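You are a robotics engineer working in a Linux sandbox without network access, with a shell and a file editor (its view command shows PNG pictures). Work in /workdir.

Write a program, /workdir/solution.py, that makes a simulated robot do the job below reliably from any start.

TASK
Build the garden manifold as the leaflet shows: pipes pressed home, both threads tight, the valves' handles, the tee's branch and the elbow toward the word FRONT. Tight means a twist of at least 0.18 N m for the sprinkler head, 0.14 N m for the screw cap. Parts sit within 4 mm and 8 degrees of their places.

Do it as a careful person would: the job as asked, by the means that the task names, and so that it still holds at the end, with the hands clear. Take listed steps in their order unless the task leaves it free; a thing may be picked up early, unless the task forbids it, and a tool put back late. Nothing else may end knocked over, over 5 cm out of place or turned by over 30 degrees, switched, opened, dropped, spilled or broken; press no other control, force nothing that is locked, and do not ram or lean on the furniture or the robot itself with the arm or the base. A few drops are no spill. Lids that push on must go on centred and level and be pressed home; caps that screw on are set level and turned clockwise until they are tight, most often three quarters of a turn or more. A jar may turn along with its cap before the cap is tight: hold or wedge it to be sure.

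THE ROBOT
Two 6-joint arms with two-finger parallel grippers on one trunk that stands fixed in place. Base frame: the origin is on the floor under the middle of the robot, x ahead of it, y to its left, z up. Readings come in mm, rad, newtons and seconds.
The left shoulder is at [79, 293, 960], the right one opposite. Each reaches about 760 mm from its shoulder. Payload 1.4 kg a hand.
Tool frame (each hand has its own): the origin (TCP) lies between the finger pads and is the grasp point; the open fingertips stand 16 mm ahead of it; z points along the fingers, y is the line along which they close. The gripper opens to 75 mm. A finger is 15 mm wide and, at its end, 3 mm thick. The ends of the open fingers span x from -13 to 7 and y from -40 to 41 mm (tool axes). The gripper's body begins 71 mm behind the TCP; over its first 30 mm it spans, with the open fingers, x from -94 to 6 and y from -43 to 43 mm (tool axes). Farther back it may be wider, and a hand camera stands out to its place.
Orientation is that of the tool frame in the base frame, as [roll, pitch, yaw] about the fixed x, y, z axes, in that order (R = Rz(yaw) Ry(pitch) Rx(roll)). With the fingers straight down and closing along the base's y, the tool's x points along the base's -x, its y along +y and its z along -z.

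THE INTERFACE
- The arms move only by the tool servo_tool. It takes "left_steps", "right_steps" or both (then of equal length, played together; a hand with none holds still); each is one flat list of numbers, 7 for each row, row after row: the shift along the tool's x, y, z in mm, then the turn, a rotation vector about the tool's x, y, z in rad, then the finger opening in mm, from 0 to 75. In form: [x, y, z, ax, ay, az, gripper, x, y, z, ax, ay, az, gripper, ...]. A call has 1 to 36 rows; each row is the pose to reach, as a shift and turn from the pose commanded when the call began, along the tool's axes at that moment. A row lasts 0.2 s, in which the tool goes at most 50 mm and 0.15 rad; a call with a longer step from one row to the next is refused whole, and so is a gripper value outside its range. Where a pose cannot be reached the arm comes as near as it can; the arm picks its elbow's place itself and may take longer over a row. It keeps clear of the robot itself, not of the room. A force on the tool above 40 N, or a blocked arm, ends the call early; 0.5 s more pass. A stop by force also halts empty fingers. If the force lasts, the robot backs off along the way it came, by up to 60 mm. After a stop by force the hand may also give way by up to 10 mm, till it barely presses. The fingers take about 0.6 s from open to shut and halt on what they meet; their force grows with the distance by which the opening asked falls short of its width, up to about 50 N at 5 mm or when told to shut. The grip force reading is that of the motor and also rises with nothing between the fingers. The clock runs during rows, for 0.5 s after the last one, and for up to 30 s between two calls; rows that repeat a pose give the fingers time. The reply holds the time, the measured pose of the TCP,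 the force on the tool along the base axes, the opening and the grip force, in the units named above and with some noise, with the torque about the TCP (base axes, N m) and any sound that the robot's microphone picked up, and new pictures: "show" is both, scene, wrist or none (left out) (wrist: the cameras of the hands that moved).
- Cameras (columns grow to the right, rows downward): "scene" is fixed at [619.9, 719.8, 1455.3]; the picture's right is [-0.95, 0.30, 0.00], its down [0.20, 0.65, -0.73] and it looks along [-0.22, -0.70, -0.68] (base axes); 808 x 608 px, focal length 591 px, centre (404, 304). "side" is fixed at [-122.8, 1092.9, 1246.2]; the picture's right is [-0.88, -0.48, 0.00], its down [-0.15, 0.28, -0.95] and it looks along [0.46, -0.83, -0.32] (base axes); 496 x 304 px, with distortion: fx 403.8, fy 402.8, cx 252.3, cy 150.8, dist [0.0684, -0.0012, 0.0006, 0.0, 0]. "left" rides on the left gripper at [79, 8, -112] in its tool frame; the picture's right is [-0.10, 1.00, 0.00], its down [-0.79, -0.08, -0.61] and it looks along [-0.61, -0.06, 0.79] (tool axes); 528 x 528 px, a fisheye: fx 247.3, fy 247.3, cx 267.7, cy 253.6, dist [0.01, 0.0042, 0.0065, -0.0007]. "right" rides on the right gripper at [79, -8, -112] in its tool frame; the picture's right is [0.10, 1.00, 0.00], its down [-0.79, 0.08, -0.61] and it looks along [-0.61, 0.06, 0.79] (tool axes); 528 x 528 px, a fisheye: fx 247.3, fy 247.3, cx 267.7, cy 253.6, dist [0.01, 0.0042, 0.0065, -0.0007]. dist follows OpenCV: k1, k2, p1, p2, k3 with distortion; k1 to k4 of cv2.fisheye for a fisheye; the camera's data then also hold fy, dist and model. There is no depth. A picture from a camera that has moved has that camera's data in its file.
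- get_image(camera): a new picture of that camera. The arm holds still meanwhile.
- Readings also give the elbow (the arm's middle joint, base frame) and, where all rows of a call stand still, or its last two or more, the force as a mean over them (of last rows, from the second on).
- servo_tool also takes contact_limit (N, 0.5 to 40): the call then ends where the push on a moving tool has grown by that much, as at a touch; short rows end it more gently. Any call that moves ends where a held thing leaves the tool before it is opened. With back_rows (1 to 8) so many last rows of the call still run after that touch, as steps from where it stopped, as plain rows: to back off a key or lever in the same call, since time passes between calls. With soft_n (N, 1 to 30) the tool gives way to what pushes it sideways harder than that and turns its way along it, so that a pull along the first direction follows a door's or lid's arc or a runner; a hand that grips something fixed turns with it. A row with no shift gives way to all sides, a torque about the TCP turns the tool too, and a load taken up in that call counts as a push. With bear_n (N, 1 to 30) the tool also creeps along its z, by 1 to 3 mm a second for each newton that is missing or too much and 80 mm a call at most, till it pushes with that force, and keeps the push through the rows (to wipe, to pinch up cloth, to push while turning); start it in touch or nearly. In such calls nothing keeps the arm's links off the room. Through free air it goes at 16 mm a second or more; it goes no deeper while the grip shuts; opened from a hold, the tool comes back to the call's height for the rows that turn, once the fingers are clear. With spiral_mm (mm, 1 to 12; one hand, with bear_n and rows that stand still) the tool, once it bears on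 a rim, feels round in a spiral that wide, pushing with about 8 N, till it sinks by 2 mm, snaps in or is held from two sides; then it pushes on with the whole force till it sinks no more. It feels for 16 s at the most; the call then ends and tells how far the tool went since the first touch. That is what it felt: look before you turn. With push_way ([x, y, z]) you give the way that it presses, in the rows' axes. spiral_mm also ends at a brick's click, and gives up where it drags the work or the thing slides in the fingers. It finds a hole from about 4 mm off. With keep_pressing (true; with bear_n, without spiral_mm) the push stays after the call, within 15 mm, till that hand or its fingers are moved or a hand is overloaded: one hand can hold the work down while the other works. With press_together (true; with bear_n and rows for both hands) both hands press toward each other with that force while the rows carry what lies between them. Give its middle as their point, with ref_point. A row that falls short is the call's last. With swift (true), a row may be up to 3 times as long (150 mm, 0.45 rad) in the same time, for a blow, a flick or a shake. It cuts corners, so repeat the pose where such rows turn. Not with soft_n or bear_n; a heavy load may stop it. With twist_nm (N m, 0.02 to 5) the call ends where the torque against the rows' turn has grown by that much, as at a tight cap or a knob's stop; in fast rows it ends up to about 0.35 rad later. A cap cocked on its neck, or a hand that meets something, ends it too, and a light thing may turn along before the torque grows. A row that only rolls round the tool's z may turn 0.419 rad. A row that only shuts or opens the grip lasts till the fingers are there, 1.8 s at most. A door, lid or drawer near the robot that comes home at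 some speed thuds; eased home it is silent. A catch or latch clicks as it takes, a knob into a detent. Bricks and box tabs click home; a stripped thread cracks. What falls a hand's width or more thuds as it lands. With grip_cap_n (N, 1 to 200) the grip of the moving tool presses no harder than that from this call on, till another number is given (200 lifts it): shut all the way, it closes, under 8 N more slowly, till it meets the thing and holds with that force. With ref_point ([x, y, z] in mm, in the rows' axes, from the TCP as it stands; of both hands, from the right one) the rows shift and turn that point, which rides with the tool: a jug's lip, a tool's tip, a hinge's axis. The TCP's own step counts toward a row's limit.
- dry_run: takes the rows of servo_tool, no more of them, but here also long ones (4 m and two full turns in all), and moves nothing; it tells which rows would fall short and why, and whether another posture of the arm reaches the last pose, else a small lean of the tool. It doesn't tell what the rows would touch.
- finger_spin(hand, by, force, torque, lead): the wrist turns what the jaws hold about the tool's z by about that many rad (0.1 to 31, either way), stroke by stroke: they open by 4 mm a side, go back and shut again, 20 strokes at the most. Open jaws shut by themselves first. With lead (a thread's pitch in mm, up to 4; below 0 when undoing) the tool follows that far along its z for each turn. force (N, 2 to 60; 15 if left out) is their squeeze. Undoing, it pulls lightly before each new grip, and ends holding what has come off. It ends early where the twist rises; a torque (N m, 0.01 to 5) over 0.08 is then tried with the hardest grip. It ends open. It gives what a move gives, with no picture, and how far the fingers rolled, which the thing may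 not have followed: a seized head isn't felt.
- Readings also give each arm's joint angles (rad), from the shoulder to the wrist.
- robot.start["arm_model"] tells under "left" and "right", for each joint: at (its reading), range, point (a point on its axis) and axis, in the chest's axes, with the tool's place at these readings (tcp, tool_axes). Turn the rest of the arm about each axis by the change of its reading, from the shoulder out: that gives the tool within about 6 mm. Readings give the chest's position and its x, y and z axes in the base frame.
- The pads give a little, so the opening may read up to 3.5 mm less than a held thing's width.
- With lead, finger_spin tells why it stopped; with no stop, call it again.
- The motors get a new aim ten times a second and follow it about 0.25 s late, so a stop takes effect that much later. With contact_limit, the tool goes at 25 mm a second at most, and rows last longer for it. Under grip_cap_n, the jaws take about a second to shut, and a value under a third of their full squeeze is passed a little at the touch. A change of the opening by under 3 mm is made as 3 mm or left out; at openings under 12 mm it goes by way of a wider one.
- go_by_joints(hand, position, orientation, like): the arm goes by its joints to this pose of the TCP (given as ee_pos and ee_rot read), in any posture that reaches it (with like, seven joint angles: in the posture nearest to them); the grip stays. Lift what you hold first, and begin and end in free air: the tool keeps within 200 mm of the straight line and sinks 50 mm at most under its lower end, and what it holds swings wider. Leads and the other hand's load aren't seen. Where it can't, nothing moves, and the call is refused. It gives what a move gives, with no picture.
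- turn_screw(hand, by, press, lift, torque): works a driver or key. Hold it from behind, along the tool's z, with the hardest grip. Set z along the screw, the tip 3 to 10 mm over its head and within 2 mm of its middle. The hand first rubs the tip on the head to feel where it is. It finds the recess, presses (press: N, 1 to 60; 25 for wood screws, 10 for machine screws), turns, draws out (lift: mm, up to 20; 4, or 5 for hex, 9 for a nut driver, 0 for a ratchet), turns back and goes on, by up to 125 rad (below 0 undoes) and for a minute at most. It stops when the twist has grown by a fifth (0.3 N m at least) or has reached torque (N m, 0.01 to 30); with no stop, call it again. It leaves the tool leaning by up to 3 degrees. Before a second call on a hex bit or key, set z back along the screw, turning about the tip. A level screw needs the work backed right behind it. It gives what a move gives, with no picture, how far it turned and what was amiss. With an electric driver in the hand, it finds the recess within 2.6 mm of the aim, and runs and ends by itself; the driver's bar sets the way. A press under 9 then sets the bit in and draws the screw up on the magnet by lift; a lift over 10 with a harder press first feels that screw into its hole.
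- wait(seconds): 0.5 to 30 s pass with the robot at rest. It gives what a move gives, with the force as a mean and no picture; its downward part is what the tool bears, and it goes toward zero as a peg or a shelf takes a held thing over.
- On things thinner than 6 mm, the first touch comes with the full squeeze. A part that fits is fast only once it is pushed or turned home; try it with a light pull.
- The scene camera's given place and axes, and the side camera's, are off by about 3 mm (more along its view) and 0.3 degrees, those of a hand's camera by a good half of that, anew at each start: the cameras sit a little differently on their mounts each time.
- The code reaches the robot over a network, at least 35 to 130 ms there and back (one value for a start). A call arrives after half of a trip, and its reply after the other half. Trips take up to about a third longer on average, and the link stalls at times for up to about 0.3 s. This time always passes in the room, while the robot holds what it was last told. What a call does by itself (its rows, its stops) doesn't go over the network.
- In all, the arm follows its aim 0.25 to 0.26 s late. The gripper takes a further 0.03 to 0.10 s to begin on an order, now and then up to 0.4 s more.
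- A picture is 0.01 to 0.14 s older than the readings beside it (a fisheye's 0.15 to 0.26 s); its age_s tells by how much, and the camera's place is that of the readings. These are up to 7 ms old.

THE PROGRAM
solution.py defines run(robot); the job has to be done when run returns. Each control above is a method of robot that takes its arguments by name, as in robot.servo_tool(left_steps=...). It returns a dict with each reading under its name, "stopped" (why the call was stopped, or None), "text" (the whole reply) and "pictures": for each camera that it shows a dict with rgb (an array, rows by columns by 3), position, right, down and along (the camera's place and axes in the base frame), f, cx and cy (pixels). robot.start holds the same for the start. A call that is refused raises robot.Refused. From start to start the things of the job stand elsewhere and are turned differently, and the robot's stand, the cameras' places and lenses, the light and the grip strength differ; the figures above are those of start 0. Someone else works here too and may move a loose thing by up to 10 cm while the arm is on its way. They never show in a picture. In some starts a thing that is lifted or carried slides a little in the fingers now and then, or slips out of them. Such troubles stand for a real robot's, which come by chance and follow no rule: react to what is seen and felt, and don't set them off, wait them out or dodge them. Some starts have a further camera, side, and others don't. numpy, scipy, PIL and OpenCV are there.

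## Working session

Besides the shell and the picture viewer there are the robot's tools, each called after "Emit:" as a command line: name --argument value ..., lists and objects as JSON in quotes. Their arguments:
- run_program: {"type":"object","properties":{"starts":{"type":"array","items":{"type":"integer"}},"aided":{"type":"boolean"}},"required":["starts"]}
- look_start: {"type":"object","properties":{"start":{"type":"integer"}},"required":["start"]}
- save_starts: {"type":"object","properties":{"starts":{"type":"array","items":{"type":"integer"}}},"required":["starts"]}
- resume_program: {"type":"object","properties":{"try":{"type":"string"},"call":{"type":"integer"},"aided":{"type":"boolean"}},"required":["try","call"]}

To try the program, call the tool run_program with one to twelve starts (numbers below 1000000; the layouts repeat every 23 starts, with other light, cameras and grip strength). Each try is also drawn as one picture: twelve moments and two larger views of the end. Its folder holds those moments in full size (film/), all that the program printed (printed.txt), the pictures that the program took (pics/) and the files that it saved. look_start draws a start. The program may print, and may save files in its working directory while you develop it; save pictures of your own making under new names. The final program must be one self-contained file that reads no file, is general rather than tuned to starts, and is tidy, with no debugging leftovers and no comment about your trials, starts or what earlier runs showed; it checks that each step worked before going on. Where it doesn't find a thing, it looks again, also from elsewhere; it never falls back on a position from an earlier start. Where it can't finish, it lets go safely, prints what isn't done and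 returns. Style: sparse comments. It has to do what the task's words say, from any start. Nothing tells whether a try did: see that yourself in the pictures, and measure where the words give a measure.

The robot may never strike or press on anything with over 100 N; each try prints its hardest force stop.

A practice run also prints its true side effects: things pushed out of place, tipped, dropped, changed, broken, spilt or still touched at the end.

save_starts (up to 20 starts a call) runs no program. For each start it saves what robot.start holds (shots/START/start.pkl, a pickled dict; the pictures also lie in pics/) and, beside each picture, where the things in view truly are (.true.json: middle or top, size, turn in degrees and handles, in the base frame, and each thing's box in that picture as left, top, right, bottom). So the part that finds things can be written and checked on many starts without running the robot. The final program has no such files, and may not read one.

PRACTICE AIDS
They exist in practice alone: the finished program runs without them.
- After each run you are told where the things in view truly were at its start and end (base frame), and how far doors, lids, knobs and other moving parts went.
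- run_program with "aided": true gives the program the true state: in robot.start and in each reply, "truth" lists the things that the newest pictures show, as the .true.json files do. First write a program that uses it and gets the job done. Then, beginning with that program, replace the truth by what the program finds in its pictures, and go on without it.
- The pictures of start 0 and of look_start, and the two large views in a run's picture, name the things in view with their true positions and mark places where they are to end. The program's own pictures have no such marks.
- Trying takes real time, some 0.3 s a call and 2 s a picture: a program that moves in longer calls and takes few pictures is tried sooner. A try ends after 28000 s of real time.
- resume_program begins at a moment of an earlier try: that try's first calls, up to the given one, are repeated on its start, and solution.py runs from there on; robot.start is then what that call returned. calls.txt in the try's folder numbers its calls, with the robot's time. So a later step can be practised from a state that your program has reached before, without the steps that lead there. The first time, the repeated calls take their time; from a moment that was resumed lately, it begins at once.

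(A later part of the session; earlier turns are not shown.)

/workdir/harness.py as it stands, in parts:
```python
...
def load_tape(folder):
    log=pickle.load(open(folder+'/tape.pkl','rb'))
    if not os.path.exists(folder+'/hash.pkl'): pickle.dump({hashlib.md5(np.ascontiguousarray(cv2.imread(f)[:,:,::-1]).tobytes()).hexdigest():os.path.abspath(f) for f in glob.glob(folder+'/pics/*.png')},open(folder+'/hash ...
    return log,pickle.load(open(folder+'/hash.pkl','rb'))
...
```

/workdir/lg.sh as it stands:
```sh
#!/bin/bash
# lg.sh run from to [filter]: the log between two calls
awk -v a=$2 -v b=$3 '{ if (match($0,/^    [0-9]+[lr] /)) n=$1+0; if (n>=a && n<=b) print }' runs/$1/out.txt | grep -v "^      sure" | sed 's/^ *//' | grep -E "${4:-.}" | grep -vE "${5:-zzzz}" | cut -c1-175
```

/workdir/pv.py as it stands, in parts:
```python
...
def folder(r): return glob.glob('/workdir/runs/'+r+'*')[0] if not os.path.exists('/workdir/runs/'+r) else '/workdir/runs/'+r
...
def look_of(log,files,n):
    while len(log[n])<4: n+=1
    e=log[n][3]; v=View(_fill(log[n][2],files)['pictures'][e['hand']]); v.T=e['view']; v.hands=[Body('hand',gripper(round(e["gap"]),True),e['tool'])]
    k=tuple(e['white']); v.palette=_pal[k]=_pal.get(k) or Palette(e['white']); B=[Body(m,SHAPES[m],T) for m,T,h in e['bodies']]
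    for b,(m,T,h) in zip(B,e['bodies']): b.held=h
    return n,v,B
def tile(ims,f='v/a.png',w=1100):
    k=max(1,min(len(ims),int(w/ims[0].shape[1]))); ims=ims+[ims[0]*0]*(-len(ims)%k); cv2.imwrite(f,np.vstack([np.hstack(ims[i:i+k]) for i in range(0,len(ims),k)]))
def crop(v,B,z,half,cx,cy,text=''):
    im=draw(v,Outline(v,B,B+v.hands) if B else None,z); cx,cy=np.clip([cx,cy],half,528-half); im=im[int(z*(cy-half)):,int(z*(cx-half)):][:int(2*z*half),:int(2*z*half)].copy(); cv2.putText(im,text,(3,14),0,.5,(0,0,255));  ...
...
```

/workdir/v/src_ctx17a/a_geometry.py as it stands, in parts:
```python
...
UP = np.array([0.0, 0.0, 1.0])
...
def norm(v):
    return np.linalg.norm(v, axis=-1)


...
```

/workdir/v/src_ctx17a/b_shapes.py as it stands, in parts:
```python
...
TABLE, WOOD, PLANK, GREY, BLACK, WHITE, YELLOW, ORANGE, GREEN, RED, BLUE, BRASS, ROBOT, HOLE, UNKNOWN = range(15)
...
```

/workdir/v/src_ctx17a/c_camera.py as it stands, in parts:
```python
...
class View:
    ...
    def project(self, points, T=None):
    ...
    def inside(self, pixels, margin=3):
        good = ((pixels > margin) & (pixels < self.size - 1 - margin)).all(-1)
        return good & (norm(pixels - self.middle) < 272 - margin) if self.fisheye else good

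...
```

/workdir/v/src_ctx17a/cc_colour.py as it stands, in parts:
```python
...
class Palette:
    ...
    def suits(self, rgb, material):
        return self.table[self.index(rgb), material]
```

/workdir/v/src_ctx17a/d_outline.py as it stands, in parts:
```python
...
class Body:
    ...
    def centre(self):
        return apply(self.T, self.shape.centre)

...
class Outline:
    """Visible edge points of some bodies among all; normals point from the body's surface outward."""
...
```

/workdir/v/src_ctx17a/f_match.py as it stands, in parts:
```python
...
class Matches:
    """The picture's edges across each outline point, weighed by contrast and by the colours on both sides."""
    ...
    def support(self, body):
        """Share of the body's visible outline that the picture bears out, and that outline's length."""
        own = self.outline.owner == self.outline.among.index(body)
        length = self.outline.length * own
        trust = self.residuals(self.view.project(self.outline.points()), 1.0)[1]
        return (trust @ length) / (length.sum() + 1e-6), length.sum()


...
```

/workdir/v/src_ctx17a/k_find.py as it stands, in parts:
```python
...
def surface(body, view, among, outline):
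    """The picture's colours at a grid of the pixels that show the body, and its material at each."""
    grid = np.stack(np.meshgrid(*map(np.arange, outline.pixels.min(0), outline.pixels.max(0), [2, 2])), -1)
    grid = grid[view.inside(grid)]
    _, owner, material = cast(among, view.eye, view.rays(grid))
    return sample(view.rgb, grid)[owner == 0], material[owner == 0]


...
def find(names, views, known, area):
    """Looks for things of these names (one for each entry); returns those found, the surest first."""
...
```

```bash
cd /workdir && cat > t67.py <<'EOF'
# t67.py run name [from]: changes in the true pose of a thing
from pv import *
log,files=load_tape(folder(sys.argv[1])); last=None; ln=0; out=[]
for n in sorted(log):
    if n<int((sys.argv+[0])[3]): continue
    r=log[n][2]; tr=r.get('truth') if isinstance(r,dict) else None
    if not tr: continue
    things=tr if isinstance(tr,list) else tr.get('things',[])
    for t in things:
        if sys.argv[2] in t['name']:
            cur=np.r_[t['centre'],t['yaw'],t.get('tilt',0)]
            if last is None or np.abs(cur-last).max()>float(os.environ.get('D',1.5)): out.append('%d-%d %s'%(ln,n,cur.astype(int).tolist())); last=cur
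            ln=n; break
print('; '.join(out))
EOF
python t67.py 035_start191 red-h 419;python t67.py 035_start191 blue-h 390; python t67.py 035_start197 red-h 515;  D=2.5 python t67.py 035_start197 washer 560; python t67.py 035_start197 header 0
```

```text
0-419 [433, 120, 866, -90, 0]; 1186-1187 [433, 122, 866, -100, 1]
0-390 [432, 205, 866, -92, 0]; 1149-1150 [431, 206, 871, -93, 2]; 1150-1151 [431, 206, 869, -93, 1]; 1151-1152 [431, 207, 866, -96, 0]; 1240-1241 [432, 206, 866, -90, 0]
0-515 [511, 101, 866, -92, 0]; 1556-1557 [512, 103, 866, -96, 2]; 1560-1561 [511, 103, 866, -97, 0]; 1577-1578 [511, 103, 866, -102, 1]
0-560 [528, 266, 922, -34, 21]; 561-562 [527, 267, 919, -33, 21]; 562-563 [527, 267, 908, -33, 21]; 563-564 [528, 271, 907, -33, 21]; 565-566 [529, 272, 908, -34, 10]; 567-568 [529, 270, 905, -30, 18]; 568-569 [529, 271, 896, -28, 0]; 596-597 [529, 270, 896, -35, 1]; 605-606 [528, 270, 896, -31, 1]; 629-630 [529, 270, 896, -34, 1]; 720-721 [528, 269, 896, -45, 1]; 1145-1146 [529, 270, 896, -49, 2]; 1276-1277 [538, 268, 895, -43, 6]; 1277-1278 [538, 268, 896, -49, 13]; 1278-1279 [539, 267, 896, -49, 9]; 1280-1281 [538, 267, 896, -50, 5]; 1281-1282 [540, 266, 896, -47, 2]; 1395-1396 [541, 268, 896, -44, 4]
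0-0 [530, 102, 767, -90, 0]; 85-86 [528, 102, 767, -90, 0]; 122-123 [526, 102, 767, -91, 0]; 136-137 [523, 101, 767, -91, 0]; 173-174 [521, 101, 767, -92, 0]
```

```bash
cd /workdir && ./lg.sh 035_start197 1268 1284 | cut -c1-170; ./lg.sh 035_start197 1384 1396 | cut -c1-170;  ./lg.sh 035_start191 1180 1192 | cut -c1-170; python - <<'EOF'
from pv import *
ims=[]
for run,calls,name in (('035_start197',(1266,1275,1286,1395),'sprinkler head'),):
    log,files=load_tape(folder(run))
    for n in calls:
        n,v,B=look_of(log,files,n); b=[b for b in B if b.name==name][0]; p=v.project((b.centre-20*UP)[None])[0]
        ims.append(crop(v,[],2.3,60,*p,str(n)))
tile(ims,w=1200)
EOF
```

```text
1268r _go2<close_in g46.7 F(-1 -2 -0) Tz0.00 miss(-0.4 -0.3 -10.7) lean1.7 s32 T(-1.6 -5.2 1.9) t2 y74.0 |53 T(1.4 -3.4 1.2) t0 y-93.0
1269r _go2<close_in g46.7 F(-0 1 -0) Tz0.02 miss(-0.5 -0.4 -10.6) lean1.6 s33 T(-1.5 -4.9 1.7) t2 y74.0 |28 T(1.2 -3.4 1.2) t0 y-93.0
1270r _go2<close_in g46.7 F(0 1 -1) Tz-0.01 miss(-0.6 -0.5 -10.6) lean1.5 s39 T(-1.4 -4.8 1.7) t2 y74.0 |27 T(1.2 -3.4 1.2) t0 y-93.0
1271r pinch<grasp g31.1 F(0 2 -1) Tz-0.08 miss(-0.6 -0.5 -10.6) lean1.5
1272r pinch<grasp g31.1 F(1 2 1) Tz-0.09 miss(-0.6 -0.5 -10.6) lean1.5
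1273r touch<turn_part g30.8 F(-3 -4 2) Tz0.17 miss(-1.4 0.3 -13.5) lean2.1
>leave #1273 t=2510 
1274r touch<relax g30.8 F(-3 -4 -0) Tz0.05 miss(-1.1 0.7 -11.0) lean2.1
1275r let_go<leave g46.9 F(-1 -1 1) Tz0.01 miss(-0.2 -0.0 -11.0) lean1.0
1276r _go2<tighten g46.9 F(3 4 -0) Tz0.00 miss(-0.2 -0.0 -11.0) lean1.0
1277r _go2<tighten g46.9 F(-2 -2 -0) Tz-0.02 miss(-0.1 -0.2 -10.6) lean1.4 s37 T(-1.6 -4.1 2.8) t2 y60.0 |58 T(2.0 -3.2 1.2) t0 y-93.0
1278r _go2<close_in g46.9 F(-1 -1 0) Tz0.00 miss(-0.1 -0.3 -10.6) lean1.4 s31 T(-1.7 -5.0 1.8) t2 y66.0 |51 T(1.7 -3.2 1.2) t0 y-93.0
1279r _go2<close_in g46.9 F(2 2 -0) Tz-0.04 miss(-0.2 -0.3 -10.6) lean1.7 s37 T(-1.7 -3.8 1.7) t2 y85.0 |40 T(1.6 -3.2 1.2) t0 y-93.0
1280r _go2<close_in g46.9 F(3 3 -0) Tz0.02 miss(-0.2 -0.4 -10.6) lean1.7 s36 T(-1.8 -4.7 2.7) t2 y89.0 |43 T(1.5 -3.3 1.2) t0 y-93.0
1281r pinch<grasp g30.8 F(2 2 1) Tz0.13 miss(-0.2 -0.4 -10.6) lean1.7
1282r pinch<grasp g30.8 F(3 4 -0) Tz0.01 miss(-0.2 -0.4 -10.6) lean1.7
1283r touch<turn_part g30.8 F(-1 -3 3) Tz0.03 miss(-1.4 -0.2 -14.0) lean1.8
>leave #1283 t=2524 
1284r touch<relax g30.8 F(-1 -1 1) Tz0.00 miss(-1.5 1.4 -11.7) lean1.6
1384r _go2<tighten g46.9 F(-2 -2 0) Tz-0.02 miss(-0.5 -0.1 -11.7) lean1.1 s42 T(-2.1 -3.5 3.0) t1 y-41.0 |37 T(1.4 -3.3 1.4) t0 y-93.0
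1385r _go2<close_in g46.9 F(-3 -3 -0) Tz-0.02 miss(-0.6 -0.2 -11.6) lean1.1 s44 T(-2.1 -3.3 2.8) t1 y-41.0 |46 T(1.4 -3.3 1.4) t0 y-93.0
1386r _go2<close_in g46.9 F(-2 -3 -1) Tz-0.05 miss(-0.6 -0.2 -11.6) lean1.3 s31 T(-2.1 -3.3 2.6) t1 y-41.0 |36 T(1.3 -3.3 1.4) t0 y-93.0
1387r _go2<close_in g46.9 F(0 0 1) Tz-0.01 miss(-0.7 -0.2 -11.5) lean1.3 s43 T(-2.2 -3.2 2.5) t1 y-41.0 |44 T(1.2 -3.3 1.4) t0 y-93.0
1388r pinch<grasp g30.8 F(1 2 1) Tz0.07 miss(-0.7 -0.2 -11.5) lean1.3
1389r pinch<grasp g30.8 F(1 2 1) Tz0.07 miss(-0.7 -0.2 -11.5) lean1.3
1390r touch<turn_part g30.8 F(2 1 3) Tz0.49 miss(-2.2 -0.3 -13.7) lean1.1
>leave #1390 t=2675 
1391r touch<relax g30.8 F(2 2 3) Tz0.12 miss(-2.4 1.6 -11.6) lean0.9
1392r let_go<leave g46.7 F(-2 -2 -0) Tz0.00 miss(-0.2 -0.0 -11.6) lean1.0
1393r _go2<let_go g46.7 F(2 3 -0) Tz0.03 miss(-0.4 0.2 -11.2) lean0.8 s61 T(-1.5 -3.1 2.0) t1 y-43.0 |47 T(1.7 -3.1 1.3) t0 y-93.0
1394l second_look<leave g25.8 F(1 -0 1) Tz0.01 miss(-0.6 0.2 -11.4) lean0.8 s39 T(-1.3 -2.5 2.1) t1 y-43.0 |23 T(2.4 -2.4 1.1) t0 y-93.0
fitted sprinkler head True sure 26 miss (-0.2 -0.0 -11.3) askew 0.0  T(-1.8 -2.2 1.9) t1 y-43.0 |  T(2.4 -2.4 1.1) t0 y-93.0
1395l let_go<screw_tight g42.8 F(-2 0 -0) Tz0.02 miss(-0.2 -0.0 -11.3) lean1.0
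1396l _go2<let_go g42.8 F(-2 -2 -0) Tz-0.01 miss(-0.5 0.4 -11.7) lean1.0 s35 T(-0.6 -2.9 2.5) t1 y-38.0 |34 T(2.6 -2.4 1.1) t0 y-93.0
>install #1396 t=2684 == stub pipe
>grab #1396 t=2684 stub pipe L at(402 396 730) axis(0.0 -0.0 1.0) tilt20 reach356 grip(0 0 50) cost0.1 play16
>reach_for #1396 t=2684 
1180r _go2<enter g26.1 F(1 1 1) Tz-0.01 miss(0.6 0.8 15.5) lean0.6 askew14.9
1181r _go2<enter g26.1 F(2 2 1) Tz-0.04 miss(-1.0 -0.6 3.0) lean0.8 askew15.0
1182r touch<enter g26.1 F(1 1 1) Tz0.02 miss(-0.1 -1.1 -4.1) lean0.7 askew15.0
>press_home #1182 t=2459 
1183r touch<sink g26.1 F(0 1 -0) Tz0.06 miss(-0.2 -0.1 -17.5) lean0.5 askew15.0
1184r touch<sink g26.1 F(-1 -1 7) Tz-0.01 miss(-0.4 -0.4 -24.0) lean0.6 askew14.9
1185r review_guided<sink g26.1 F(-0 -1 6) Tz0.04 miss(0.1 0.1 -22.2) lean0.4 askew14.6 hand(6.3 -0.2 -13.2) s39 T(-1.7 0.5 0.4) t1 y-74.0 |56 T(0.4 0.6 0.6) t0 y-90.0
1186l second_look<review_guided g74.9 F(0 1 0) Tz0.00 miss(0.2 0.1 -22.1) lean0.3 askew14.6 hand(6.3 -0.2 -13.1) s71 T(-2.2 0.2 0.4) t1 y-74.0 |63 T(-0.1 0.3 0.6) t0 y-90
1187r touch<turn_part g26.1 F(0 -1 0) Tz0.05 miss(0.6 -0.0 -21.8) lean0.8 askew-0.0
1188r review_guided<face_front g26.1 F(-0 -1 1) Tz0.07 miss(0.2 -0.0 -21.8) lean0.9 askew-0.1 hand(6.6 -0.3 -13.8) s39 T(-0.6 0.1 -0.1) t1 y-89.0 |71 T(-0.1 0.1 0.6) t0 y
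1189l second_look<review_guided g74.9 F(1 -0 0) Tz0.01 miss(0.6 0.0 -22.0) lean1.0 askew-0.1 hand(6.3 -0.2 -13.2) s53 T(-1.5 -0.1 0.1) t1 y-89.0 |62 T(-0.4 0.1 0.6) t0 y-
>leave #1189 t=2470 
1190r touch<relax g26.1 F(-1 0 1) Tz0.01 miss(0.8 0.5 -21.4) lean1.0 askew-0.2
1191r let_go<leave g41.9 F(-1 0 0) Tz0.02 miss(-0.3 -0.1 -22.3) lean0.7 askew-0.2
1192r _go2<let_go g41.9 F(0 2 0) Tz0.03 miss(-0.2 -0.0 -22.4) lean0.2 askew0.8 s51 T(-2.2 -0.8 -0.4) t1 y-89.0 |61 T(-0.6 0.2 0.5) t0 y-90.0
```

View /workdir/v/a.png

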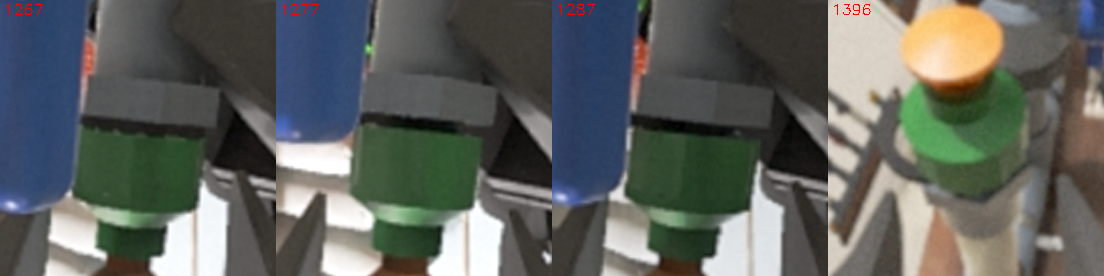

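```bash
cd /workdir && for r in runs/03[45]_*; do n=$(basename $r); a=$(grep -m1 -oP '(?<=>install #)\d+(?=.*== elbow)' $r/out.txt); [ -z "$a" ] && continue; echo "$n: $(awk '/>install.*== elbow/{s=1} />install.*== stop/{s=0} s&&/review_guided<sink/{match($0,/askew[-0-9.]+/); printf "%s ",substr($0,RSTART,RLENGTH)}' $r/out.txt) $(D=2.5 python t67.py $n red-h $a | sed -E 's/\[[0-9-]+, [0-9-]+, /[/g' | cut -c1-150)"; done
```

```text
034_start162: askew29.9  0-772 [866, -96, 0]; 811-812 [866, -99, 1]
034_start164: askew0.1  0-846 [866, -93, 0]
034_start166: askew-0.1  0-920 [866, 111, 0]; 941-942 [870, 111, 0]; 942-943 [866, 111, 1]; 944-945 [869, 111, 0]; 945-946 [866, 111, 1]; 947-948 [882, 110, 0]; 950-951 [866, 
034_start167: askew0.2  0-986 [866, -88, 0]
034_start172: askew-0.1  0-1082 [866, -91, 0]
034_start173: askew-0.3  0-818 [866, -97, 0]
034_start177: askew14.8 askew-1.3  0-951 [866, -90, 0]; 1378-1379 [866, -93, 0]
034_start179: askew-0.1  0-976 [866, -90, 0]
034_start181: askew0.1  0-912 [866, -87, 0]; 940-941 [880, -88, 1]; 943-944 [868, -89, 1]; 947-948 [870, -86, 1]; 948-949 [866, -87, 0]; 954-955 [869, -87, 2]; 955-956 [866, 
034_start183: askew0.4  0-862 [866, -84, 0]
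035_start184: askew45.1 askew4.0  0-1085 [866, -91, 0]; 1109-1110 [866, -99, 1]; 1193-1194 [866, -93, 1]
035_start188: askew14.8  0-1032 [866, -91, 0]
035_start191: askew14.6  0-1164 [866, -90, 0]; 1186-1187 [866, -100, 1]
035_start192: askew45.1  0-790 [866, -94, 0]; 811-812 [866, -97, 1]
035_start193: askew-0.2  0-814 [866, -93, 0]
035_start196: askew119.6 askew6.7 askew158.4 askew97.6 askew-53.8 askew45.0 askew-19.9 askew24.8  0-823 [866, -90, 0]; 1055-1056 [866, 171, 1]; 1061-1062 [866, 165, 0]; 1062-1063 [866, 142, 0]; 1065-1066 [866, 129, 2]; 1069-1070 [866, 123, 1]; 1083
035_start197: askew30.1 askew9.2  0-1535 [866, -92, 0]; 1556-1557 [866, -96, 2]; 1577-1578 [866, -102, 1]
035_start199: askew0.2  0-744 [866, 111, 0]
035_start200: askew60.5 askew23.9 askew-21.5 askew23.2  0-1014 [866, -89, 0]; 1066-1067 [866, -114, 1]; 1132-1133 [866, -92, 1]; 1157-1158 [866, -113, 0]; 1183-1184 [866, -92, 1]
035_start201: askew0.6  0-765 [866, -83, 0]
035_start203: askew0.0  0-831 [866, -84, 0]
035_start205: askew0.0  0-1029 [866, -84, 0]
```

```bash
cd /workdir && ./lg.sh 035_start197 1582 1712 '^ *(>|!|find|searched|\()' | cut -c1-190 | head -70; ./lg.sh 035_start188 1060 1165 '^ *(>|!|find|searched|\()' | cut -c1-190 | head -50
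```

```text
>install #1582 t=3160 == stop end
(raised: no way to bring the stop end to its place)
>recover #1582 t=3160 
>find_header #1583 t=3168 
>inspect #1588 t=3196 
>seek #1591 t=3211 
>search 1591 ['stop end'] [[481.0, -267.0], [751.0, 3.0]]
find stop (639 -120)12
find stop (638 -120)5
searched 10s 1598 missing ['stop end'] 
>search 1598 ['stop end'] [[299.0, -475.0], [627.0, -108.0]]
find stop (631 -122)25
find stop (632 -121)3
searched 10s 1606 missing ['stop end'] 
>search 1606 ['stop end'] [[299.0, -108.0], [627.0, 259.0]]
find stop (431 204)7
find stop (608 75)0
find stop (619 79)17
searched 26s 1616 missing [] stop (619 79 743)(0.6 0.7 -0.4)
(raised: no way to bring the stop end to its place)
>recover #1616 t=3342 
>find_header #1617 t=3362 
>inspect #1622 t=3390 
>seek #1625 t=3405 
>search 1625 ['stop end'] [[484.0, -56.0], [754.0, 214.0]]
find stop (598 52)29
find stop (600 -38)35
find stop (598 229)26
find stop (582 224)8
find stop (614 227)16
searched 28s 1633 missing [] stop (614 227 729)(-0.3 -0.0 -1.0)
(raised: no way to bring the stop end to its place)
>recover #1633 t=3465 
>find_header #1635 t=3481 
>inspect #1640 t=3509 
>seek #1643 t=3525 
>search 1643 ['stop end'] [[479.0, 92.0], [749.0, 362.0]]
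find stop (598 202)23
find stop (589 205)28
searched 9s 1648 missing [] stop (589 205 735)
(raised: no way to bring the stop end to its place)
>recover #1648 t=3551 
>find_header #1649 t=3564 
>inspect #1654 t=3592 
>seek #1657 t=3607 
>search 1657 ['stop end'] [[454.0, 70.0], [724.0, 340.0]]
find stop (604 97)24
find stop (615 300)4
find stop (625 303)-3
searched 41s 1664 missing ['stop end'] 
>search 1664 ['stop end'] [[299.0, -475.0], [627.0, -108.0]]
find stop (631 -122)28
find stop (631 -123)8
searched 10s 1673 missing ['stop end'] 
>search 1673 ['stop end'] [[299.0, -108.0], [627.0, 259.0]]
find stop (431 204)4
find stop (480 105)-6
find stop (481 104)-7
searched 27s 1684 missing ['stop end'] 
>search 1684 ['stop end'] [[299.0, 259.0], [627.0, 626.0]]
find stop (593 297)14
find stop (600 318)16
searched 12s 1691 missing [] stop (600 318 739)(0.4 -0.1 0.9)
>grab #1691 t=3824 stop end L at(593 319 726) axis(0.4 -0.1 0.9) tilt42 reach535 grip(-6 0 18) cost1.3 play16
>reach_for #1691 t=3824 
(raised: the fingers missed the stop end)
!!TROUBLE grab 1700 the fingers missed the stop end
>recover #1700 t=3845 
>find_header #1701 t=3849 
>inspect #1706 t=3876 
>install #1060 t=2189 == stop end
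>grab #1060 t=2189 stop end R at(646 -158 733) axis(-1.0 -0.2 -0.0) tilt30 reach584 grip(6 0 18) cost0.9 play16
>reach_for #1060 t=2189 
(raised: the fingers missed the stop end)
!!TROUBLE grab 1070 the fingers missed the stop end
>recover #1070 t=2212 
>find_header #1071 t=2217 
>inspect #1072 t=2224 
>seek #1075 t=2241 
>search 1075 ['stop end'] [[497.0, -296.0], [767.0, -26.0]]
find stop (664 -161)16
find stop (643 -143)21
searched 10s 1080 missing [] stop (643 -143 734)(-0.4 -0.9 0.0)
(raised: no way to bring the stop end to its place)
>recover #1080 t=2266 
>seek #1081 t=2276 
>search 1081 ['stop end'] [[508.0, -278.0], [778.0, -8.0]]
find stop (677 -158)25
find stop (676 -158)25
searched 8s 1086 missing [] stop (676 -158 734)(0.1 -1.0 -0.1)
(raised: no way to bring the stop end to its place)
>recover #1086 t=2300 
>seek #1087 t=2311 
>search 1087 ['stop end'] [[541.0, -293.0], [811.0, -23.0]]
find stop (640 -119)21
find stop (641 -118)27
searched 10s 1092 missing [] stop (641 -118 733)(-0.0 -1.0 -0.0)
(raised: no way to bring the stop end to its place)
>recover #1092 t=2335 
>find_header #1093 t=2347 
>inspect #1094 t=2354 
>seek #1097 t=2371 
>search 1097 ['stop end'] [[506.0, -253.0], [776.0, 17.0]]
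find stop (641 -90)25
find stop (643 -86)24
searched 11s 1102 missing [] stop (643 -86 733)(-0.0 -1.0 -0.0)
(raised: no way to bring the stop end to its place)
>recover #1102 t=2400 
>find_header #1103 t=2412 
>inspect #1104 t=2419 
>seek #1107 t=2436 
>search 1107 ['stop end'] [[508.0, -221.0], [778.0, 49.0]]
find stop (646 40)27
find stop (644 -51)31
find stop (644 -50)33
searched 19s 1113 missing [] stop (644 -50 733)(-0.0 -1.0 -0.0)
(raised: no way to bring the stop end to its place)
>recover #1113 t=2474 
>find_header #1114 t=2487 
>inspect #1115 t=2494 
```

```bash
cd /workdir && for r in 197 188; do ./lg.sh 035_start$r 6 40 '^ *(>|!|find|searched|\()' | cut -c1-420 | grep -A6 "search.*screw" | cut -c1-420 | sed -E "s/\['screw.*\] \[\[/[[/" ; done; cat > t68.py <<'EOF'
from pv import *
import re
ims=[]
for run,P in (('035_start197',(359,-307,744)),('035_start188',(379,-444,733))):
    log,files=load_tape(folder(run)); text=open(folder(run)+'/out.txt').read()
    m=list(re.finditer(r'>search (\d+) (\[.*?\]) (\[\[.*?\]\])\n(.*?)searched \d+s (\d+)',text,re.S))[1]; k=0
    for n in range(int(m[1])+1,int(m[5])+1):
        if len(log[n])>3:
            n,v,B=look_of(log,files,n); p=v.project(np.array([P],float))[0]
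            if v.inside(p[None])[0] and norm(v.eye-P)<330 and k<5: ims.append(crop(v,[],2.2,50,*p,str(n))); k+=1
    ims+=[ims[0]*0]*(5-k)
tile(ims)
EOF
python t68.py
```

```text
>search 18 [[295.0, -489.0], [643.0, -90.0]]
find red v(551 -258)41 blue (551 -203)41 tee(546 -313)42 adapt(421 -95)47 hose (467 -231)19 sprin(375 -259)18 elbow(532 -99)26 washe(375 -203)20 stop (557 -164)8 screw(420 -37
find adapt(420 -95)52 hose (466 -230)28 sprin(374 -258)23 elbow(451 -286)16 washe(374 -203)19 stop (356 -304)11 screw(419 -376)5
>search 6 [[344.0, -506.0], [690.0, -109.0]]
find blue (601 -259)52 red v(601 -314)51 tee(595 -370)58 sprin(424 -314)53 adapt(418 -160)51 elbow(501 -342)33 hose (475 -239)42 washe(424 -259)22 screw(435 -383)43 stop (530 
find adapt(418 -159)46 washe(424 -259)25 stop (529 -163)29
searched 89s 18 missing [] screw(435 -384 738); adapt(418 -159 743); blue (601 -259 767); red v(601 -314 767); tee(595 -369 768); washe(424 -259 738); sprin(424 -314 751); hos
>find_header #18 t=109 
>seek #23 t=151 
>search 23 ['stop end'] [[394.0, -298.0], [664.0, -28.0]]
find stop (602 -142)27
find stop (632 -163)14
find stop (632 -161)15
```

View /workdir/v/a.png

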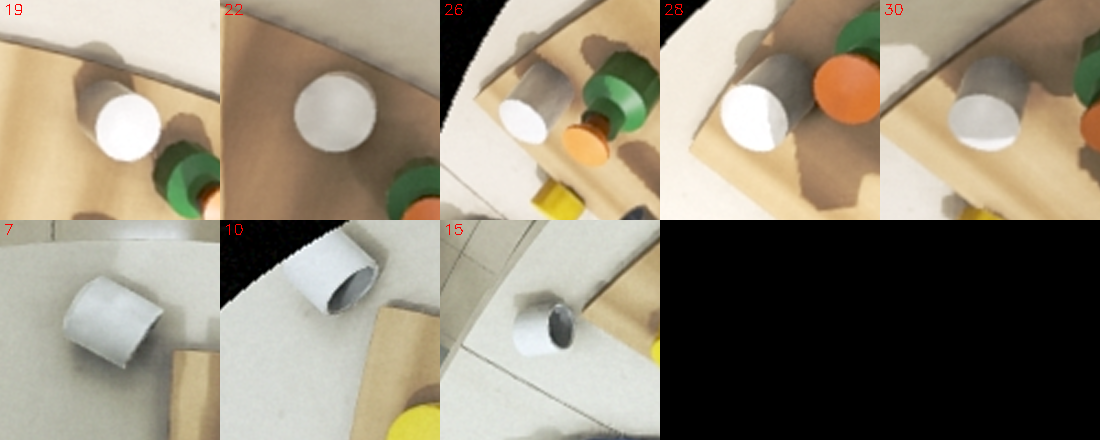

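```bash
cd /workdir && cat src/cc_colour.py src/f_match.py; cat > t69.py <<'EOF'
from pv import *
import re
ims=[]
def parts(b,v,known):
    among=[b]+known+v.hands; o=Outline(v,[b],among)
    if not len(o.owner): return None
    s,l=Matches(v,o,2).support(b); c,m=surface(b,v,among,o); su=v.palette.suits(c[m==WHITE],WHITE)**.3
    return 's%.2f l%d c%.2f n%d'%(s,l,su.mean() if len(su) else 0,len(su))
for run,rng,areas in (('035_start197',(19,40),([[340,-330],[380,-290]],[[610,-140],[650,-100]])),('035_start188',(7,18),([[360,-460],[400,-420]],[[510,-180],[550,-140]]))):
    log,files=load_tape(folder(run)); V=[look_of(log,files,n) for n in range(*rng) if len(log[n])>3]
    known=[b for b in look_of(log,files,rng[1]+2)[2] if b.name not in('stop end','header')]; views=[v for _,v,_ in V]
    print(run,'white',np.round(log[V[0][0]][3]['white']))
    for a in areas:
        b=find(['stop end'],views,known,np.array(a,float))[0]; print(b.centre.round(),b.T[2,2].round(2),'%.2f worth %d'%(b.sureness,b.worth),[parts(b,v,known) for v in b.views])
        vs=sorted(b.views,key=lambda v:norm(v.eye-b.centre))[:5]
        ims+=[crop(v,[b],2.2,50,*v.project(b.centre[None])[0]) for v in vs]+[ims[0]*0 for _ in range(5-len(vs))]
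tile(ims)
EOF
python t69.py
```

```text
# ---------------------------------------------------------------- colours

# material, weight, mean of (log brightness, red - green, blue - green) against the table, Cholesky factor
COLOURS = (
    (TABLE, 0.13, -0.45, 0.03, -0.07, 0.193, -0.002, 0.02, -0.009, -0.013, 0.032),
    (TABLE, 0.86, -0.02, 0, -0.01, 0.135, -0.004, 0.015, 0.011, -0.008, 0.022),
    (TABLE, 0.01, 0.04, -0.08, 0.1, 0.101, -0.002, 0.015, 0.004, -0.008, 0.032),
    (WOOD, 0.39, -0.81, 0.18, -0.21, 0.233, 0.018, 0.032, 0.008, -0.016, 0.03),
    (WOOD, 0.61, -0.44, 0.2, -0.28, 0.159, -0.025, 0.031, -0.012, 0.008, 0.038),
    (PLANK, 0.41, -1.3, 0.19, -0.13, 0.42, -0.045, 0.052, 0.055, -0.049, 0.04),
    (PLANK, 0.59, -0.85, 0.22, -0.1, 0.16, 0.023, 0.047, -0.006, -0.028, 0.025),
    (GREY, 0.05, -0.97, 0.1, -0.12, 0.495, 0, 0.065, -0.012, -0.077, 0.056),
    (GREY, 0.67, -1.01, -0.04, 0.08, 0.234, -0.027, 0.043, 0.033, -0.039, 0.032),
    (GREY, 0.28, -0.4, -0.1, 0.15, 0.243, 0.011, 0.03, -0.009, -0.02, 0.024),
    (BLACK, 0.54, -1.84, 0.15, -0.19, 0.298, -0.006, 0.039, -0.006, -0.033, 0.049),
    (BLACK, 0.46, -1.42, 0.08, -0.1, 0.408, 0.008, 0.072, 0.002, -0.098, 0.045),
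    (WHITE, 0.7, -0.62, 0.03, -0.04, 0.216, -0.011, 0.029, 0.011, -0.02, 0.028),
    (WHITE, 0.3, 0.06, -0.03, 0.06, 0.145, -0.004, 0.018, 0.013, -0.011, 0.021),
    (YELLOW, 0.14, -1.19, 0.2, -1.36, 0.203, 0.007, 0.045, 0.05, -0.086, 0.199),
    (YELLOW, 0.86, -0.49, 0.1, -1.26, 0.245, -0.039, 0.03, 0.184, 0.06, 0.224),
    (ORANGE, 0.65, -1.22, 0.63, -0.92, 0.241, 0.033, 0.056, 0.007, -0.116, 0.123),
    (ORANGE, 0.35, -0.57, 0.53, -0.59, 0.215, -0.082, 0.072, 0.033, -0.02, 0.164),
    (GREEN, 1, -1.32, -0.5, -0.47, 0.265, -0.048, 0.132, 0.056, 0.017, 0.065),
    (RED, 0.74, -1.44, 1.12, -0.19, 0.183, 0.032, 0.113, 0.033, 0.007, 0.073),
    (RED, 0.26, -1.11, 1.11, -0.01, 0.242, -0.062, 0.128, 0.026, -0.005, 0.036),
    (BLUE, 0.56, -1.24, -0.22, 0.54, 0.202, -0.031, 0.085, 0.034, -0.071, 0.041),
    (BLUE, 0.44, -1.07, -0.37, 0.66, 0.235, -0.002, 0.086, 0.032, -0.049, 0.037),
    (BRASS, 0.63, -1.11, 0.27, -0.93, 0.341, -0.016, 0.04, 0.02, 0.023, 0.137),
    (BRASS, 0.37, -0.24, 0.12, -0.69, 0.245, -0.064, 0.039, 0.218, -0.092, 0.14),
    (HOLE, 1, -1.74, -0.09, 0.11, 0.312, -0.003, 0.052, 0.01, -0.04, 0.041),
)
LEVELS = 56
# how often a material is seen in the hand's deep shadow
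IN_SHADE = {WHITE: 0.12, GREY: 0.15, **dict.fromkeys((YELLOW, ORANGE, GREEN, RED, BLUE), 0.3)}


def table_white(view):
    """Colour of the lit table top, by which all other colours are judged."""
    grid = np.stack(np.meshgrid(np.arange(20, 510, 3.0), np.arange(10, 300, 3.0)), -1).reshape(-1, 2)
    rays = view.rays(grid)
    x, y, _ = (view.eye + rays * (TABLE_Z - view.eye[2]) / np.minimum(rays[:, 2:], -0.1)).T
    colours = sample(view.rgb, grid[view.inside(grid) & (x > 250) & (x < 620) & (np.abs(y) < 600)])
    light = colours.mean(1)
    table = colours[light > 0.72 * np.percentile(light, 90)]
    unclipped = table[table.max(1) <= max(245, np.percentile(table.max(1), 15))]
    tint = np.median(unclipped / unclipped.mean(1, keepdims=True), 0)
    white = tint * np.percentile(table.mean(1), 70)
    # as far as the table is overexposed, the wood of the boards has to tell the tint
    for _ in range(3):
        r, g, b = np.log(colours / white + 0.06).T
        off = np.vstack([np.c_[r - g - 0.18, 0 * g, b - g + 0.27], np.zeros(3)])
        white = white * np.exp(min(1.5 * np.mean(colours.max(1) > 250), 1) * np.median(off[norm(off) < 0.12], 0))
    return white


class Palette:
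    """How well a colour of one camera suits each material, from 0 to 1."""

    def __init__(self, white):
        self.white, steps = white, 255 * ((np.arange(LEVELS) + 0.5) / LEVELS) ** 2
        rgb = np.stack(np.meshgrid(steps, steps, steps, indexing='ij'), -1).reshape(-1, 3)
        r, g, b = np.log(rgb / white + 0.06).T
        hues = np.stack([(r + g + b) / 3, r - g, b - g], -1)
        density = np.zeros((LEVELS ** 3, UNKNOWN + 1), np.float32)
        for material, weight, *numbers in COLOURS:
            L = np.zeros((3, 3))
            L[np.tril_indices(3)] = numbers[3:]
            for share, shade in ((1, (0, 0, 0)), (IN_SHADE.get(material, 0), (0.8 if material == WHITE else 0.5, 0, 0.2 * numbers[2]))):
                z = (hues + shade - numbers[:3]) @ np.linalg.inv(L).T
                density[:, material] += share * weight / np.linalg.det(L) * (1 + dot(z, z) / 7) ** -5
        self.table = density / (density.max(1, keepdims=True) + 0.3)
        clipped = (rgb.max(1) > 245) & (rgb.min(1) > 200)
        self.table[np.ix_(clipped, [TABLE, WHITE, GREY])] = 1, 1, 0.1
        self.table[:, BLACK] = np.maximum(self.table[:, BLACK], 0.6 * self.table[:, HOLE])
        self.table[:, ROBOT] = self.table[:, [BLACK, HOLE]].max(1)
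        self.table[:, HOLE] = np.clip(-0.4 - hues[:, 0], 0, 1)

    @staticmethod
    def index(rgb):
        r, g, b = np.moveaxis((np.sqrt(np.maximum(rgb, 0) / 255.1) * LEVELS).astype(np.int32), -1, 0)
        return (r * LEVELS + g) * LEVELS + b

    def suits(self, rgb, material):
        return self.table[self.index(rgb), material]


# ---------------------------------------------------------------- matching outlines to a picture

class Matches:
    """The picture's edges across each outline point, weighed by contrast and by the colours on both sides."""

    def __init__(self, view, outline, reach):
        self.view, self.outline = view, outline
        steps, normals = np.arange(-reach - 2.5, reach + 2.6, 0.5), outline.normals
        self.start = view.project(outline.points())
        line = self.start[:, None] + steps[:, None] * normals[:, None]
        aside = 0.8 * normals[:, None, ::-1] * [1, -1]
        rgb = (sample(view.rgb, line + aside) + sample(view.rgb, line - aside)) / 2
        linear = 255 * (rgb / 255) ** 1.7
        slope = norm(linear[:, 2:] - linear[:, :-2])
        slope = (slope[:, 2:] + 2 * slope[:, 1:-1] + slope[:, :-2]) / 4
        before, here, after = slope[:, 1:-3], slope[:, 2:-2], slope[:, 3:-1]
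        peak = (here > before) & (here >= after)
        self.offsets = steps[4:-4] + peak * 0.25 * (before - after) / np.minimum(before - 2 * here + after, -1e-6)
        light = rgb[:, 4:-4].mean(-1)
        contrast = here / (1.7 * ((light + 10) / 255) ** 0.7 * (light + 40))
        index, table = view.palette.index(rgb), view.palette.table
        own, other = outline.inner[:, None], outline.outer[:, None]
        inner = table[index[:, :-8], own]
        outer = np.where(other == UNKNOWN, 1 - 0.6 * table[index[:, 8:], own], table[index[:, 8:], other])
        self.strength = (peak * contrast ** 2 / (contrast ** 2 + np.where(own == WHITE, 0.06, 0.1) ** 2) * np.minimum(contrast / 0.6 + 0.6, 1.2)
                         * (0.08 + 0.92 * inner ** 0.4) * (0.3 + 0.7 * outer ** 0.3))

    def residuals(self, pixels, sigma):
        """For each point at pixels: the way to its edge and the trust in that."""
        way = self.offsets - dot(pixels - self.start, self.outline.normals)[:, None]
        weights = self.strength * np.exp(-0.5 * (way / np.reshape(sigma, (-1, 1))) ** 2)
        total = weights.sum(1) + 1e-9
        return dot(weights, way) / total, total / (total + 0.15) * np.minimum(1, dot(weights, self.strength) / total)

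    def support(self, body):
        """Share of the body's visible outline that the picture bears out, and that outline's length."""
        own = self.outline.owner == self.outline.among.index(body)
        length = self.outline.length * own
        trust = self.residuals(self.view.project(self.outline.points()), 1.0)[1]
        return (trust @ length) / (length.sum() + 1e-6), length.sum()


def twist_rows(view, outline):
    """Pixels of the outline's points, and how each moves across its edge for a twist about the base's origin."""
    points = outline.points()
    pixels = view.project(points + np.vstack([np.zeros(3), 0.01 * np.eye(3)])[:, None])
    G = dot(pixels[1:] - pixels[0], outline.normals).T / 0.01
    return pixels[0], np.c_[G, np.cross(points, G)]


def about(point):
    """Turns a twist about this point into one about the base's origin."""
    A = np.eye(6)
    A[:3, 3:] = np.cross(point, np.eye(3)).T
    return A


def both_axes(T):
    return np.kron(np.eye(2), T[:3, :3])


def about_middle(body, covariance):
    """A covariance about the body's middle as one about its origin."""
    A = about(body.centre - body.T[:3, 3])
    return A @ covariance @ A.T


def spread(shift, angle):
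    """Covariance of a pose from its deviations in mm and degrees."""
    return np.diag(np.r_[np.broadcast_to(shift, 3), np.broadcast_to(angle, 3) * DEG] ** 2)
035_start197 white [277. 256. 202.]
[ 356. -304.  745.] 1.0 0.12 worth 142 ['s0.06 l156 c0.74 n248', 's0.05 l162 c0.42 n242', 's0.10 l28 c0.62 n37', 's0.16 l142 c0.74 n204', 's0.41 l145 c0.71 n317', None, 's0.11 l181 c0.46 n294', 's0.39 l200 c0.67 n405', 's0.32 l157 c0.85 n221', 's0.63 l189 c0.99 n400', 's0.41 l223 c0.98 n435', 's0.35 l178 c0.59 n281']
[ 647. -118.  732.] -0.02 0.10 worth 103 ['s0.29 l132 c0.85 n145', 's0.28 l131 c0.69 n155', 's0.26 l132 c0.78 n158', 's0.26 l120 c0.77 n126', 's0.06 l103 c0.54 n148', 's0.30 l159 c0.88 n224', 's0.28 l123 c0.65 n197', 's0.23 l140 c0.80 n176']
035_start188 white [211. 215. 208.]
[ 376. -444.  732.] -0.01 0.30 worth 135 ['s0.50 l200 c0.93 n267', 's0.53 l90 c0.90 n113', 's0.33 l123 c0.80 n96']
[ 532. -166.  748.] 0.71 0.25 worth 245 ['s0.23 l92 c0.66 n273', None, 's0.48 l129 c0.82 n138', 's0.17 l208 c0.71 n434', 's0.33 l124 c0.75 n135', 's0.67 l144 c0.84 n180', 's0.48 l126 c0.79 n136', 's0.61 l125 c0.75 n131', 's0.34 l163 c0.62 n276']
```

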